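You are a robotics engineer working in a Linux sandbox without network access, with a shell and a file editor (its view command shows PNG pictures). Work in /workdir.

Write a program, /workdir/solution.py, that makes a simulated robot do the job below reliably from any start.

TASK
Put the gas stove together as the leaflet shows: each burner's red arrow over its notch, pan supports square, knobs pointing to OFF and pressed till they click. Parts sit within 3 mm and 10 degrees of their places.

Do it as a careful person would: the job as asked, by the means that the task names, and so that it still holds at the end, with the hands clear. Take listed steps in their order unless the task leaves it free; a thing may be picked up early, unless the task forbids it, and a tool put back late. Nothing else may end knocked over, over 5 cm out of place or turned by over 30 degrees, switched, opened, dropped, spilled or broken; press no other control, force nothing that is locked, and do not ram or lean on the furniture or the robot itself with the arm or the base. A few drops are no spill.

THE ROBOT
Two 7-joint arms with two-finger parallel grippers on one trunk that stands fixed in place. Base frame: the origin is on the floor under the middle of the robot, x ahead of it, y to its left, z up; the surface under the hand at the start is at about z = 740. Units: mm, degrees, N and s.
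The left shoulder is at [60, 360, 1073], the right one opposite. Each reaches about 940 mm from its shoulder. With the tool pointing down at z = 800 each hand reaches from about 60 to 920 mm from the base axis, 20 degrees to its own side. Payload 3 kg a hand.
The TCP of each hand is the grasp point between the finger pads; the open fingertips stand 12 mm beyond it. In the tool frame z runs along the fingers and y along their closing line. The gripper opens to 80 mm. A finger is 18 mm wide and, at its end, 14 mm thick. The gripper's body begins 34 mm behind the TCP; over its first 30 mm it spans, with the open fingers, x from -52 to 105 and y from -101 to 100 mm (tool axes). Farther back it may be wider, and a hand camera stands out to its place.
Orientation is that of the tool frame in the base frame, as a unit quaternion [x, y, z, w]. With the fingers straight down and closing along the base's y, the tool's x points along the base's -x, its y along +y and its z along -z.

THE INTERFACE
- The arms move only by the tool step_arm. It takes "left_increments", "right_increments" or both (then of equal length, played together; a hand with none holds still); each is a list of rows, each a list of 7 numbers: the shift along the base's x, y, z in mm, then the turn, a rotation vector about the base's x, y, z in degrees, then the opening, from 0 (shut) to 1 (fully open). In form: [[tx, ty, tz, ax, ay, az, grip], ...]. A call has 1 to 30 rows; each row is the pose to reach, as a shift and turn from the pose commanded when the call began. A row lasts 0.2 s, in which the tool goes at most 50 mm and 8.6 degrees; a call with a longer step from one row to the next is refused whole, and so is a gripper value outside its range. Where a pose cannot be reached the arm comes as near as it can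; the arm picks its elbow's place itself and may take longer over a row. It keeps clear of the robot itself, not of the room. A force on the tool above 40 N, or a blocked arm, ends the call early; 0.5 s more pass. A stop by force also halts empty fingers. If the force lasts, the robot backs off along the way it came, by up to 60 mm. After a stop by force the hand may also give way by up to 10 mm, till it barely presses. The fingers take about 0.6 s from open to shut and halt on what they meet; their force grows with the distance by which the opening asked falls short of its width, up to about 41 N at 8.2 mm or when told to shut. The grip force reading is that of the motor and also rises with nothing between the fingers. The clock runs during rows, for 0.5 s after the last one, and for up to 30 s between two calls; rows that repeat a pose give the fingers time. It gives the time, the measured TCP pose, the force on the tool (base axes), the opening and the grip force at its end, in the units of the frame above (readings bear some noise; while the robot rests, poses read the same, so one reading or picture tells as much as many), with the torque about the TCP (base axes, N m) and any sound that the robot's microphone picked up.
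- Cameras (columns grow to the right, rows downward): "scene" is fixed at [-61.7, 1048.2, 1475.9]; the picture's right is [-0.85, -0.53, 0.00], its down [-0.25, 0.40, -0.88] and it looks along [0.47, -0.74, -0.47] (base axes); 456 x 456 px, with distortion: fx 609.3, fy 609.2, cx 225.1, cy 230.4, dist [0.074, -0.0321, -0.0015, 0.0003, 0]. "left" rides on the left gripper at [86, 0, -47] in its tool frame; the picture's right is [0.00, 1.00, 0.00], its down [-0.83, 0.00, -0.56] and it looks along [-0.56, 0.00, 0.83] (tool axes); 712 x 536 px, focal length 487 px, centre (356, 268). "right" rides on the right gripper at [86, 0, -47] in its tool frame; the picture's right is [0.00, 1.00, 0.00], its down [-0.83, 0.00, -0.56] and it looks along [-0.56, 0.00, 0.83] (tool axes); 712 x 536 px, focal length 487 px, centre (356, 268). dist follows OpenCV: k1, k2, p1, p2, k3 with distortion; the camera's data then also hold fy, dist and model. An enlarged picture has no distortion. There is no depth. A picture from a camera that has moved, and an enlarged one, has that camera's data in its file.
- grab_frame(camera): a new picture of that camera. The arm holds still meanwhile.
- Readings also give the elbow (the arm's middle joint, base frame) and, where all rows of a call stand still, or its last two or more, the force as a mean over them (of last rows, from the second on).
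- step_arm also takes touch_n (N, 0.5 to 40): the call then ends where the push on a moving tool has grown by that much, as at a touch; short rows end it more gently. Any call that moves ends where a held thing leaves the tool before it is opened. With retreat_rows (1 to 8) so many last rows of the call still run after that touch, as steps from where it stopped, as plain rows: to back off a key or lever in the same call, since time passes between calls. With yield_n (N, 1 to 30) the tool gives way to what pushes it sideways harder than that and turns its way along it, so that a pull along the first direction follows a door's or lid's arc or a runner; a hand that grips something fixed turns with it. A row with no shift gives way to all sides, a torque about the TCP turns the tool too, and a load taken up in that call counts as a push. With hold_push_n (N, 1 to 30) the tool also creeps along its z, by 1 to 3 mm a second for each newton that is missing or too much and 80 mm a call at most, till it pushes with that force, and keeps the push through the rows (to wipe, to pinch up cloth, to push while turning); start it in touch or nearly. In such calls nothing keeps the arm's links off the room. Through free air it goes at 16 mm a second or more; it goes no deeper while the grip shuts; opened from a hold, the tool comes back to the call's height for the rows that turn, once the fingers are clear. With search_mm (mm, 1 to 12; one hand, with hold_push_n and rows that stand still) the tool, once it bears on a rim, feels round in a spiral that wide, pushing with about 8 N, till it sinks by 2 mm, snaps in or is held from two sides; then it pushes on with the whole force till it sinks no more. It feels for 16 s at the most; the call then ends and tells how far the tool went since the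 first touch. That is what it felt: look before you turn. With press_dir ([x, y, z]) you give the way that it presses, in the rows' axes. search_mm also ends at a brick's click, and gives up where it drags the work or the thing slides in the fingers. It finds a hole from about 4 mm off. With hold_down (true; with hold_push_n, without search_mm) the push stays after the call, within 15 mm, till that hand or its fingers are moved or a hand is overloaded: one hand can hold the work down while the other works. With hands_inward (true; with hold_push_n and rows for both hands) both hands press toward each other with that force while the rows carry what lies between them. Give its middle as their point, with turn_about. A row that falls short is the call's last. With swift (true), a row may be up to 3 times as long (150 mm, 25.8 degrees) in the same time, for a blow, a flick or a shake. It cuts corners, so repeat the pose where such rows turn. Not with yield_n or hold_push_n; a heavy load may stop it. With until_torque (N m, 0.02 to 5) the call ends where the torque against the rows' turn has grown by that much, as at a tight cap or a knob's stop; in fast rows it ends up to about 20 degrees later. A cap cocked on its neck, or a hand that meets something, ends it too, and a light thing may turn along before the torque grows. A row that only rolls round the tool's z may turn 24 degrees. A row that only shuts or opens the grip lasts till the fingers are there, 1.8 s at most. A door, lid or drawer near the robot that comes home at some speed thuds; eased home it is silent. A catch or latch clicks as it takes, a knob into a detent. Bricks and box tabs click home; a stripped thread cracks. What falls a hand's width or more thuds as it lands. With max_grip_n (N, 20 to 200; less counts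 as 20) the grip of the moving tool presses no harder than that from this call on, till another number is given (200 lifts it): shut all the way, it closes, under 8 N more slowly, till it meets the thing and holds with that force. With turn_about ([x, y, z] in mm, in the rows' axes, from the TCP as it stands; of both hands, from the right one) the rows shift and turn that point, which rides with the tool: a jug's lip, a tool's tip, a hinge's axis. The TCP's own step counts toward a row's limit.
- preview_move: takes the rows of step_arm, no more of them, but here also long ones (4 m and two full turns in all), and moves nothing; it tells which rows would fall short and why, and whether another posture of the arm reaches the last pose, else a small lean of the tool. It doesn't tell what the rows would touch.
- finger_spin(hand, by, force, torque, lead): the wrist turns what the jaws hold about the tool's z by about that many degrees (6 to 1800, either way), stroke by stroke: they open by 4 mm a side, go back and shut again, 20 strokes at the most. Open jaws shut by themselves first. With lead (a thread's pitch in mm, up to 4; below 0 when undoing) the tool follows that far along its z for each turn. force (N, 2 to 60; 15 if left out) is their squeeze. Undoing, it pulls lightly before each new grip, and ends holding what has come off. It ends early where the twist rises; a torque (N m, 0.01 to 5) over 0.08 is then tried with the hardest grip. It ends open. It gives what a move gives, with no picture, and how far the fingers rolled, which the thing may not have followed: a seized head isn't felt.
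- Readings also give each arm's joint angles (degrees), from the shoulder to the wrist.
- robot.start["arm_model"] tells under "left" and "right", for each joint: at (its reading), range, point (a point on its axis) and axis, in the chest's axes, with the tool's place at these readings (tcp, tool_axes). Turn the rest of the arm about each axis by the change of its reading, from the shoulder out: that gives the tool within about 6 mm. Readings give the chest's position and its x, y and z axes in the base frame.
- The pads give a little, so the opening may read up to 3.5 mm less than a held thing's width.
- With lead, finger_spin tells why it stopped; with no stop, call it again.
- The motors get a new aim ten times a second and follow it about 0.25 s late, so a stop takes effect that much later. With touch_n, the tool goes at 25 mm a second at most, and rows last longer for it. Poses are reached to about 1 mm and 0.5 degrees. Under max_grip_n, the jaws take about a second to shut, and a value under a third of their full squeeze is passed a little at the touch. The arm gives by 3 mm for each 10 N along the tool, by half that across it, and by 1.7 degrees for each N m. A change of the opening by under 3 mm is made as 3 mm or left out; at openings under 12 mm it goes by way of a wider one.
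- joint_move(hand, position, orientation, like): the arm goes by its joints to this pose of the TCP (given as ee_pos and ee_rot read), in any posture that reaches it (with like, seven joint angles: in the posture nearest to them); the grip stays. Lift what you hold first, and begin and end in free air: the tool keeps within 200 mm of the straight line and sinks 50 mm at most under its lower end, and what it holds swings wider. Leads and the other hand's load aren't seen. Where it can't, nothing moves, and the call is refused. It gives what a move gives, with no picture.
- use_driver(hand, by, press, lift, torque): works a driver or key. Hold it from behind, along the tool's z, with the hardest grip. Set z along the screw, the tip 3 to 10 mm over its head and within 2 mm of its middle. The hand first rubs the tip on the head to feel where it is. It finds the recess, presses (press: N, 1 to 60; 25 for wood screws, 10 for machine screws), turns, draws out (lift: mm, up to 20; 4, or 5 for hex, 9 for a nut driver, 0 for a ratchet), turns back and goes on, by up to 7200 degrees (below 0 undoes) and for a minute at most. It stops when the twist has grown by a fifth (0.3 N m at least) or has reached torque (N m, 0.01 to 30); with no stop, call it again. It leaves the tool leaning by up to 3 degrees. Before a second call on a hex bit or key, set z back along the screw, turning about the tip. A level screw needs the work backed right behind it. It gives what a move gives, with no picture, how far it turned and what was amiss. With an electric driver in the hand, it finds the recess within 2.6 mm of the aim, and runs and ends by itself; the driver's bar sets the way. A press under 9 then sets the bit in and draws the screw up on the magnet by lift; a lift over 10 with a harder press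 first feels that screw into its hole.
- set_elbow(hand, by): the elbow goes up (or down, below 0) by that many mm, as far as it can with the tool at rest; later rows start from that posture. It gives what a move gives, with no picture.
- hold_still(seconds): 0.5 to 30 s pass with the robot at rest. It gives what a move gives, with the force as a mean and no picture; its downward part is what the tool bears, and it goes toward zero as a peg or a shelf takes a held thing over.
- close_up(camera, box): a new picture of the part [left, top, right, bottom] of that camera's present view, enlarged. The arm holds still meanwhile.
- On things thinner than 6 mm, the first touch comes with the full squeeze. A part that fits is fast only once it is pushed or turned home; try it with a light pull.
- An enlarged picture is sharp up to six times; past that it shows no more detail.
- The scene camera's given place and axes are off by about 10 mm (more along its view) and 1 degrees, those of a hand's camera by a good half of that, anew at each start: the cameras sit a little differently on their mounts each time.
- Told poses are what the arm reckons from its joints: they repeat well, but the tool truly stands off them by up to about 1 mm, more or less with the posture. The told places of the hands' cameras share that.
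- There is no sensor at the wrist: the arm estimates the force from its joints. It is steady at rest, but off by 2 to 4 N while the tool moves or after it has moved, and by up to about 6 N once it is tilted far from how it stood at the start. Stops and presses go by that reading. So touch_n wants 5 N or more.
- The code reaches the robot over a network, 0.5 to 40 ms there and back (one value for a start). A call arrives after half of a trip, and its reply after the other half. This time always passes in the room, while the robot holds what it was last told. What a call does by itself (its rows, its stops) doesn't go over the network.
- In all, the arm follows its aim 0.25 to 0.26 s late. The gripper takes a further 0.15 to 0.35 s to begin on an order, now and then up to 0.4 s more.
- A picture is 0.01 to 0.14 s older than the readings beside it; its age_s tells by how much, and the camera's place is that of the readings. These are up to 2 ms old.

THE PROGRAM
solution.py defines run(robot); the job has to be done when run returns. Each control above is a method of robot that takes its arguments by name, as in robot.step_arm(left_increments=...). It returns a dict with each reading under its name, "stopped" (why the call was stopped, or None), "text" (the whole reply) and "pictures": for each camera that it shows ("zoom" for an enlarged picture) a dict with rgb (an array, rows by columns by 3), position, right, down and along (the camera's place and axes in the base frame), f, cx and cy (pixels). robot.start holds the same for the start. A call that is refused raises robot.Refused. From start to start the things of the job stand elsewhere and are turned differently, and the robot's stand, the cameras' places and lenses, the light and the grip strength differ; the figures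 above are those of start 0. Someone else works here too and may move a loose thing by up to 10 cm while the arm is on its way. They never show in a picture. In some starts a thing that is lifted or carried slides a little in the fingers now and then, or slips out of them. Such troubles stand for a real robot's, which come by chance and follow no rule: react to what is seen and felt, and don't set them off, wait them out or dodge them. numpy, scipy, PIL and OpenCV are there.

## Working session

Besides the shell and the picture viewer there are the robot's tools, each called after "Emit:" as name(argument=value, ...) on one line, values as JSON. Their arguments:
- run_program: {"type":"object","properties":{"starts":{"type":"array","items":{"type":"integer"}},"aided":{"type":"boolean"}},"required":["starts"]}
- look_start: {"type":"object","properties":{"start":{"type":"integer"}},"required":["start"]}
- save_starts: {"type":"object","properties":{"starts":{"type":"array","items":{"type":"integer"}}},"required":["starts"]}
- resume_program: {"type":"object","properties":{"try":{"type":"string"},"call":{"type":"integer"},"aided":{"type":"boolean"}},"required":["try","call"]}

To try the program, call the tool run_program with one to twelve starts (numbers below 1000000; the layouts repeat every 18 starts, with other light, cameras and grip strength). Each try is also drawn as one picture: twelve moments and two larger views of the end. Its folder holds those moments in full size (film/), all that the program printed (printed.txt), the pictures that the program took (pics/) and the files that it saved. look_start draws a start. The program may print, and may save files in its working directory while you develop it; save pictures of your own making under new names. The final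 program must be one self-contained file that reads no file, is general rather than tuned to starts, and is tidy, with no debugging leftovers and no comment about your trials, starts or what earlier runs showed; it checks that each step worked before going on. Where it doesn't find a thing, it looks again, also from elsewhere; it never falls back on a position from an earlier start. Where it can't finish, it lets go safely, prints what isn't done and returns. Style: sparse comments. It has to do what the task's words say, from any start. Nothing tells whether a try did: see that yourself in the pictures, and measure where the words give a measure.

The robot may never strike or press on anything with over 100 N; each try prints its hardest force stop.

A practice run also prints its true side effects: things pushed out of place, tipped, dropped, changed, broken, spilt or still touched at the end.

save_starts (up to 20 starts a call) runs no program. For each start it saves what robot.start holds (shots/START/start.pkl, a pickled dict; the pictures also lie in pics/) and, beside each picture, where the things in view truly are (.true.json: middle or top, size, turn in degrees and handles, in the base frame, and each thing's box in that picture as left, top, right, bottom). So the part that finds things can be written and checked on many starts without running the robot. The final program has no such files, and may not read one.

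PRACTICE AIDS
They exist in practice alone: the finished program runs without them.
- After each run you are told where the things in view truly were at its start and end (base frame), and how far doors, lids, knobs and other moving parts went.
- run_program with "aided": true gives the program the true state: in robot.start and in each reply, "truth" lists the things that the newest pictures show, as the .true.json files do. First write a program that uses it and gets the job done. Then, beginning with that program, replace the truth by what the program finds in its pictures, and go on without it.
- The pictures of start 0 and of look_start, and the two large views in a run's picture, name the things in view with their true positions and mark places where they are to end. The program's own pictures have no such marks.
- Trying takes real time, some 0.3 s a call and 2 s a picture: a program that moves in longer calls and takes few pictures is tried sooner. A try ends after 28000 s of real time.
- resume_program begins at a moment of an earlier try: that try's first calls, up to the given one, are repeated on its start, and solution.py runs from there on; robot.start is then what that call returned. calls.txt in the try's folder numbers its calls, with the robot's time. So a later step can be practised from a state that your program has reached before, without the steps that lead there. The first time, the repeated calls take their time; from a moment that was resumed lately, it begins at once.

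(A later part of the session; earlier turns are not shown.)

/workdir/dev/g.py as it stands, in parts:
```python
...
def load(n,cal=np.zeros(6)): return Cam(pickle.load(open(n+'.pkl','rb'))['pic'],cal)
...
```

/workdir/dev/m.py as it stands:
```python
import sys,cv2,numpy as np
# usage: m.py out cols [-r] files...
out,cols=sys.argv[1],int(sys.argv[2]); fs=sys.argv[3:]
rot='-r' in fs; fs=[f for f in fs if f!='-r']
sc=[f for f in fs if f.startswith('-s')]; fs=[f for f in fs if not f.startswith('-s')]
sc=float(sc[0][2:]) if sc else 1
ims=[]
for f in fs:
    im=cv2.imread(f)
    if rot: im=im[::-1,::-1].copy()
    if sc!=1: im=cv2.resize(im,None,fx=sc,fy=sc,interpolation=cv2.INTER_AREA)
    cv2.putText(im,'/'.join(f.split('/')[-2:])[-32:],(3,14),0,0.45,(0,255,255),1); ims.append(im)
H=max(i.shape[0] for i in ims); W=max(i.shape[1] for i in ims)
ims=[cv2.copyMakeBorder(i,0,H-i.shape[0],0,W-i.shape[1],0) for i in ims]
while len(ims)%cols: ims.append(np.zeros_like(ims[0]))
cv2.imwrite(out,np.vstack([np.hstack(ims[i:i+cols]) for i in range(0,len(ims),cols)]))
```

View /workdir/dev/a.png

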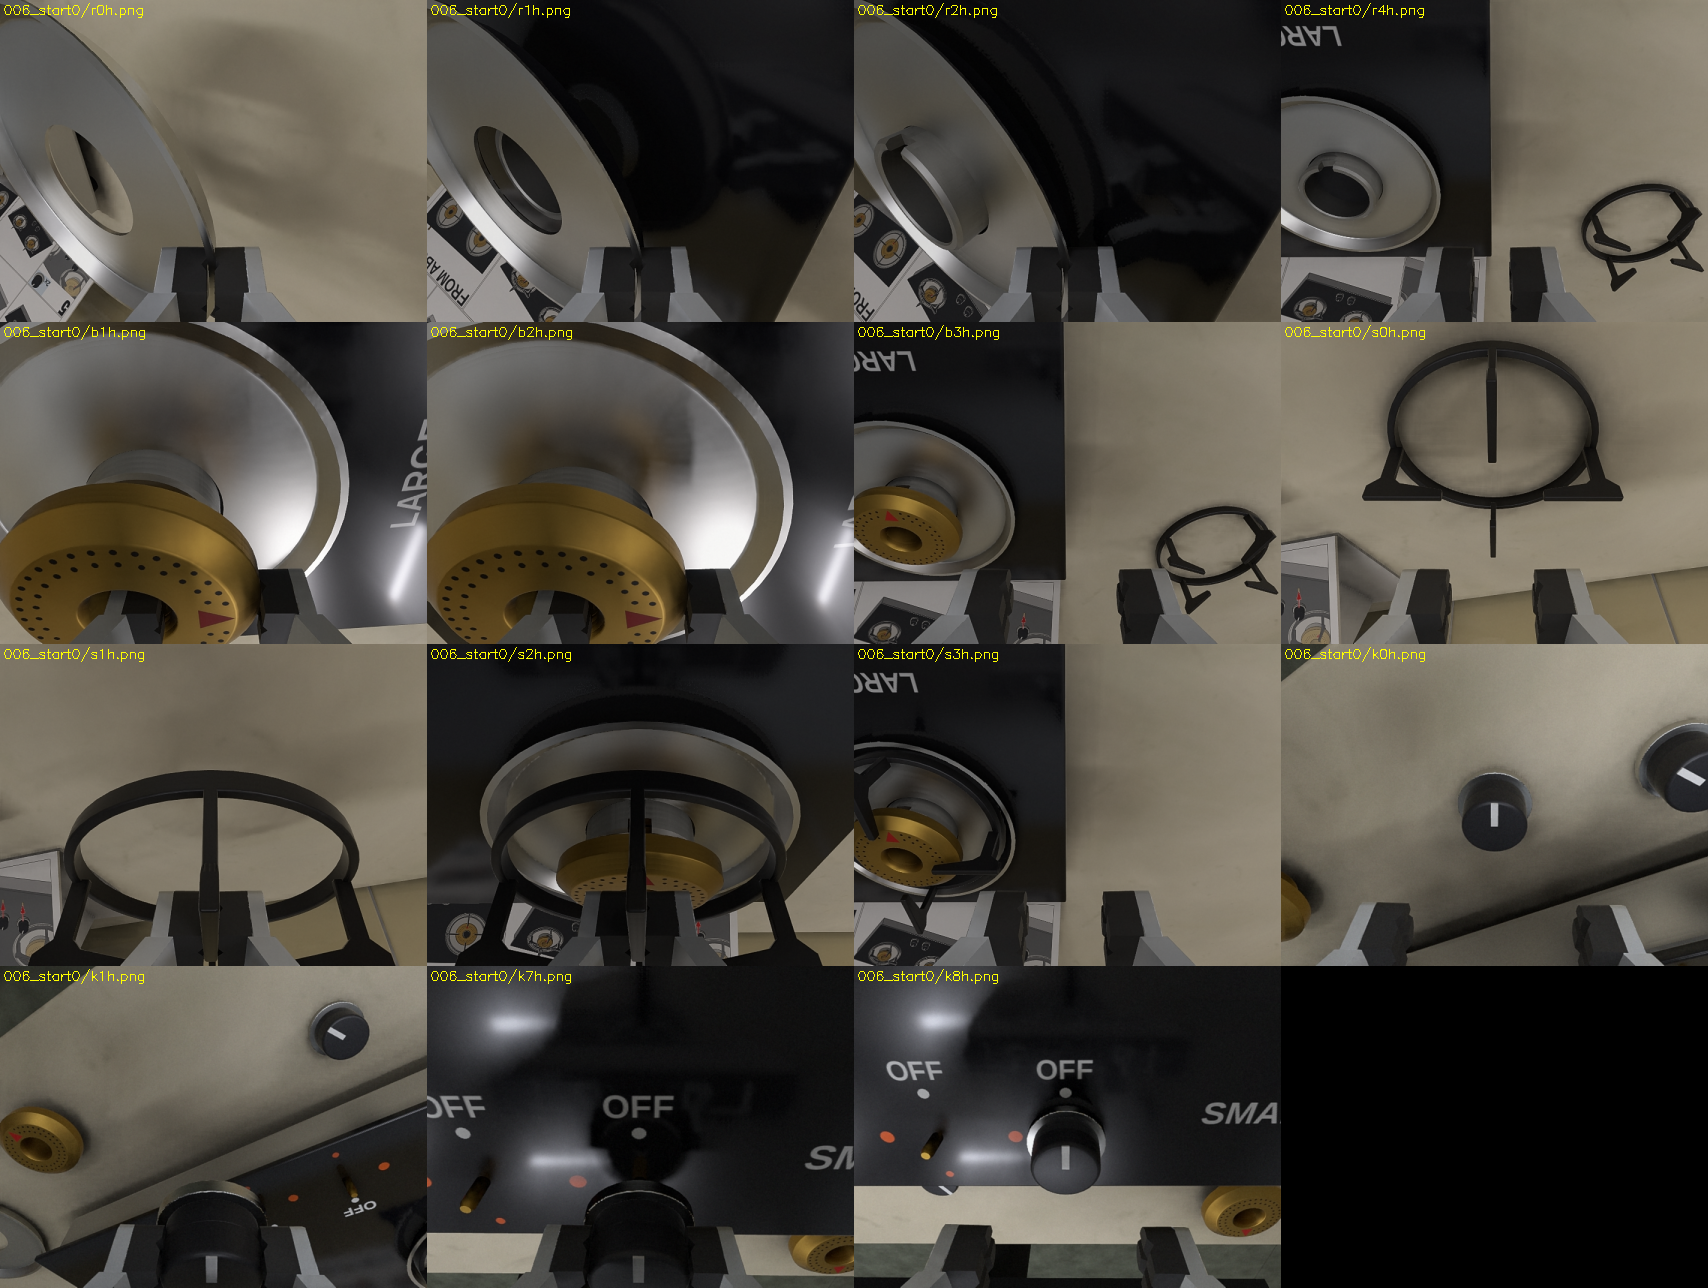

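```bash
cd /workdir && python3 dev/m.py dev/a.png 3 -s0.8 runs/006_start0/{k2,k3,k4,k5,k6,r2}.png; python3 -c "
import pickle
for n in ('k2','k3','k4','k5','k6'):
    d=pickle.load(open('runs/006_start0/%s.pkl'%n,'rb')); print(n,{a:b for a,b in d['pic'].items() if a!='rgb'},d['pic']['rgb'].shape)
"; grep -n "preview" -A3 runs/00*/printed.txt | cut -c1-400 | head -20; cut -c1-260 runs/006_start0/printed.txt | head -40
```

```text
k2 {'position': array([479. , 284.2, 949.2]), 'right': array([ 1.0e+00,  8.0e-04, -2.8e-03]), 'down': array([0.0027, 0.078 , 0.997 ]), 'along': array([ 0.001, -0.997,  0.078]), 'f': 2817.0, 'cx': 364.7, 'cy': -831.8, 'age_s': 0.021} (536, 712, 3)
k3 {'position': array([479. , 284.2, 949.2]), 'right': array([ 1.0e+00,  8.0e-04, -2.8e-03]), 'down': array([0.0027, 0.078 , 0.997 ]), 'along': array([ 0.0011, -0.997 ,  0.078 ]), 'f': 849.2, 'cx': 359.5, 'cy': 68.3, 'age_s': 0.038} (536, 712, 3)
k4 {'position': array([479. , 284.2, 949.2]), 'right': array([ 1.0e+00,  8.0e-04, -2.8e-03]), 'down': array([0.0027, 0.0779, 0.997 ]), 'along': array([ 0.0011, -0.997 ,  0.0779]), 'f': 2804.7, 'cx': 364.6, 'cy': -829.9, 'age_s': 0.036} (536, 712, 3)
k5 {'position': array([479. , 284.2, 949.2]), 'right': array([ 1.0e+00,  8.0e-04, -2.8e-03]), 'down': array([0.0027, 0.0779, 0.997 ]), 'along': array([ 0.0011, -0.997 ,  0.0779]), 'f': 849.2, 'cx': 359.5, 'cy': 68.3, 'age_s': 0.053} (536, 712, 3)
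k6 {'position': array([479.1, 284.2, 949.2]), 'right': array([ 1.0e+00,  9.0e-04, -2.8e-03]), 'down': array([0.0027, 0.0778, 0.997 ]), 'along': array([ 0.0011, -0.997 ,  0.0778]), 'f': 849.2, 'cx': 359.5, 'cy': 68.3, 'age_s': 0.053} (536, 712, 3)
right to [ 450. -450. 1050.] at [ 450.1 -449.9 1049.8] aerr 0.2 F [0.0, 1.6, 1.9] T [-0.23, -0.03, -0.08] op 79.9 None [-1.6, -24.9, -11.0, 147.1, -5.3, 57.4, -8.8]
left to [537.  387.5 800. ] at [536.8 387.4 800.2] aerr 0.2 F [-0.3, -0.9, 2.0] T [0.05, 0.03, -0.03] op 23.8 None [-3.5, 19.9, 0.2, 140.8, -0.1, 19.5, -3.4]
left to [537.  387.5 765. ] at [536.6 387.2 764.9] aerr 0.3 F [-1.1, 0.6, 1.6] T [-0.07, -0.19, 0.15] op 23.8 None [-3.4, 25.7, 0.1, 139.3, -0.2, 15.1, -3.3]
left to [537.  387.5 750. ] at [537.4 387.8 755.1] aerr 0.4 F [-0.1, 0.8, 1.8] T [-0.04, -0.26, 0.04] op 23.8 stopped in row 5 (left hand): the force on the tool changed by as much as was asked; the commanded pose now lies on the row's line, as far along as th
stopped in row 5 (left hand): the force on the tool changed by as much as was asked; the commanded pose now lies on the row's line, as far along as the tool got
left to [537.  387.5 756.1] at [536.5 387.2 756. ] aerr 0.4 F [-0.1, 0.3, 1.6] T [-0.08, -0.07, -0.24] op 23.8 None [-3.3, 27.2, 0.0, 139.2, -0.3, 13.4, -3.2]
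left jaws 0 -> 7.2 40.3 [536.4 387.5 757. ] F [-0.3, 0.2, 2.5] None 8.7
   TRUTH {'name': 'burner drip ring', 'centre': [539.0, 313.0, 746.0], 'yaw': 50.0, 'tilt': 0, 'foot_top_z': [740.0, 753.0]}
left to [537.  382.  805.1] at [537.2 381.8 803.7] aerr 0.5 F [-0.3, -0.3, -1.5] T [0.21, -0.17, -0.17] op 2.5 None [-29.9, 21.8, 23.5, 138.7, 21.4, 25.3, -27.0]
   TRUTH {'name': 'burner drip ring', 'centre': [542.0, 308.0, 771.0], 'yaw': 50.0, 'tilt': 16, 'foot_top_z': [734.0, 809.0]}
left to [537. 382. 880.] at [537.7 382.2 880.4] aerr 0.4 F [0.1, -1.6, -1.1] T [0.14, -0.2, 0.06] op 2.5 None [-42.4, 14.0, 30.8, 135.6, 38.2, 46.9, -42.3]
   TRUTH {'name': 'burner drip ring', 'centre': [541.0, 302.0, 871.0], 'yaw': 51.0, 'tilt': 0, 'foot_top_z': [864.0, 878.0]}
[  3.6 -80.2  -9.2]
left to [669.4  58.2 879.2] at [669.   57.9 879. ] aerr 0.4 F [-1.1, 0.1, -1.8] T [0.05, -0.4, -0.12] op 2.2 None [-7.3, 38.2, 32.3, 106.0, 27.7, 32.4, -5.5]
   TRUTH {'name': 'burner drip ring', 'centre': [674.0, -22.0, 870.0], 'yaw': 53.0, 'tilt': 2, 'foot_top_z': [860.0, 879.0]}
[  5.1 -80.3  -9.1]
left exact [667.9  58.3 851.1] err [ 0.2 -0.1  0. ] aerr 0.43 1
   TRUTH {'name': 'burner drip ring', 'centre': [673.0, -22.0, 841.0], 'yaw': 53.0, 'tilt': 2, 'foot_top_z': [831.0, 850.0]}
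left to [667.9  58.3 821.1] at [667.9  58.3 827. ] aerr 0.4 F [1.5, 0.1, 1.5] T [0.06, -0.24, 0.0] op 2.2 stopped in row 11 (left hand): the force on the tool changed by as much as was asked; the commanded pose now lies on the row's line, as far along as the t
   TRUTH {'name': 'burner drip ring', 'centre': [673.0, -22.0, 816.0], 'yaw': 53.0, 'tilt': 1, 'foot_top_z': [808.0, 825.0]}
left to [667.9  58.3 828.5] at [667.6  58.3 827.9] aerr 0.4 F [0.3, -0.4, 0.5] T [0.18, -0.12, 0.11] op 2.2 None [-6.1, 44.0, 31.4, 105.1, 27.5, 27.9, -7.6]
left jaws 12 -> 11.5 0.1 [667.6  57.4 829.9] F [0.8, -0.7, 4.0] None 22.6
   TRUTH {'name': 'burner drip ring', 'centre': [672.0, -22.0, 814.0], 'yaw': 53.0, 'tilt': 0, 'foot_top_z': [808.0, 820.0]}
left to [667.6  74.6 854.5] at [667.1  75.4 852.7] aerr 0.4 F [2.1, -1.3, -0.5] T [0.17, -0.15, -0.08] op 12.2 None [-8.6, 40.1, 32.1, 107.3, 28.2, 30.2, -8.0]
   TRUTH {'name': 'burner drip ring', 'centre': [672.0, -22.0, 814.0], 'yaw': 53.0, 'tilt': 0, 'foot_top_z': [808.0, 820.0]}
left to [600. 100. 950.] at [601.  100.3 950.4] aerr 0.4 F [0.3, 0.1, 2.4] T [-0.15, -0.16, -0.03] op 12.2 None [14.0, 17.2, 12.3, 115.0, -5.2, 48.2, 29.1]
left jaws 42 -> 42.1 0.1 [601.  100.5 950.2] F [0.8, 1.0, 1.8] None 26.8
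left to [421.  64. 900.] at [419.9  63.3 899.9] aerr 0.2 F [-0.1, 0.8, 1.4] T [-0.11, -0.37, -0.17] op 42.1 None [20.9, 3.3, 18.4, 143.9, -1.9, 32.8, 40.9]
left exact [421  64 785] err [ 0.  -0.6  0.2] aerr 0.53 3
left to [421.  64. 765.] at [421.3  64.1 764.6] aerr 0.5 F [0.6, 1.9, 0.7] T [-0.31, -0.13, 0.0] op 42.1 None [26.4, 25.4, 9.9, 140.8, -16.4, 14.9, 50.9]
left to [421.  62. 765.] at [421.5  62.4 764.9] aerr 0.4 F [-0.5, 1.0, 1.2] T [-0.15, -0.01, -0.04] op 42.1 None [27.2, 25.4, 9.3, 140.9, -16.7, 14.3, 51.8]
left jaws 0 -> 31.0 40.7 [421.6  62.2 764.9] F [0.2, 0.5, 1.7] None 34.8
left to [421.  62. 880.] at [419.6  62.6 880.2] aerr 0.4 F [0.6, 0.6, -2.1] T [-0.03, 0.16, -0.3] op 31.0 None [20.9, 6.5, 18.2, 143.6, -3.8, 30.7, 42.2]
   TRUTH {'name': 'large brass burner', 'centre': [420.0, 37.0, 869.0], 'yaw': -173.0, 'tilt': 1, 'foot_top_z': [854.0, 884.0]}
left to [647.9 -19.2 880.9] at [648.8 -19.6 881.5] aerr 0.3 F [-1.4, -0.3, -1.3] T [-0.03, -0.22, -0.29] op 30.2 None [32.0, 38.9, 1.0, 90.3, -0.9, 50.7, 116.5]
   TRUTH {'name': 'large brass burner', 'centre': [674.0, -22.0, 870.0], 'yaw': -95.0, 'tilt': 0, 'foot_top_z': [855.0, 884.0]}
[ 25.3  -2.6 -11.1]
left exact [647.7 -19.4 859.1] err [-0.5 -0.1  0.2] aerr 0.58 3
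   TRUTH {'name': 'large brass burner', 'centre': [673.0, -22.0, 848.0], 'yaw': -95.0, 'tilt': 0, 'foot_top_z': [834.0, 862.0]}
left to [647.7 -19.4 833.1] at [648.3 -19.5 847. ] aerr 0.3 F [-0.1, 0.1, -0.8] T [-0.15, -0.22, -0.16] op 30.2 stopped in row 7 (left hand): the force on the tool changed by as much as was asked; the commanded pose now lies on the row's line, as far along as 
```

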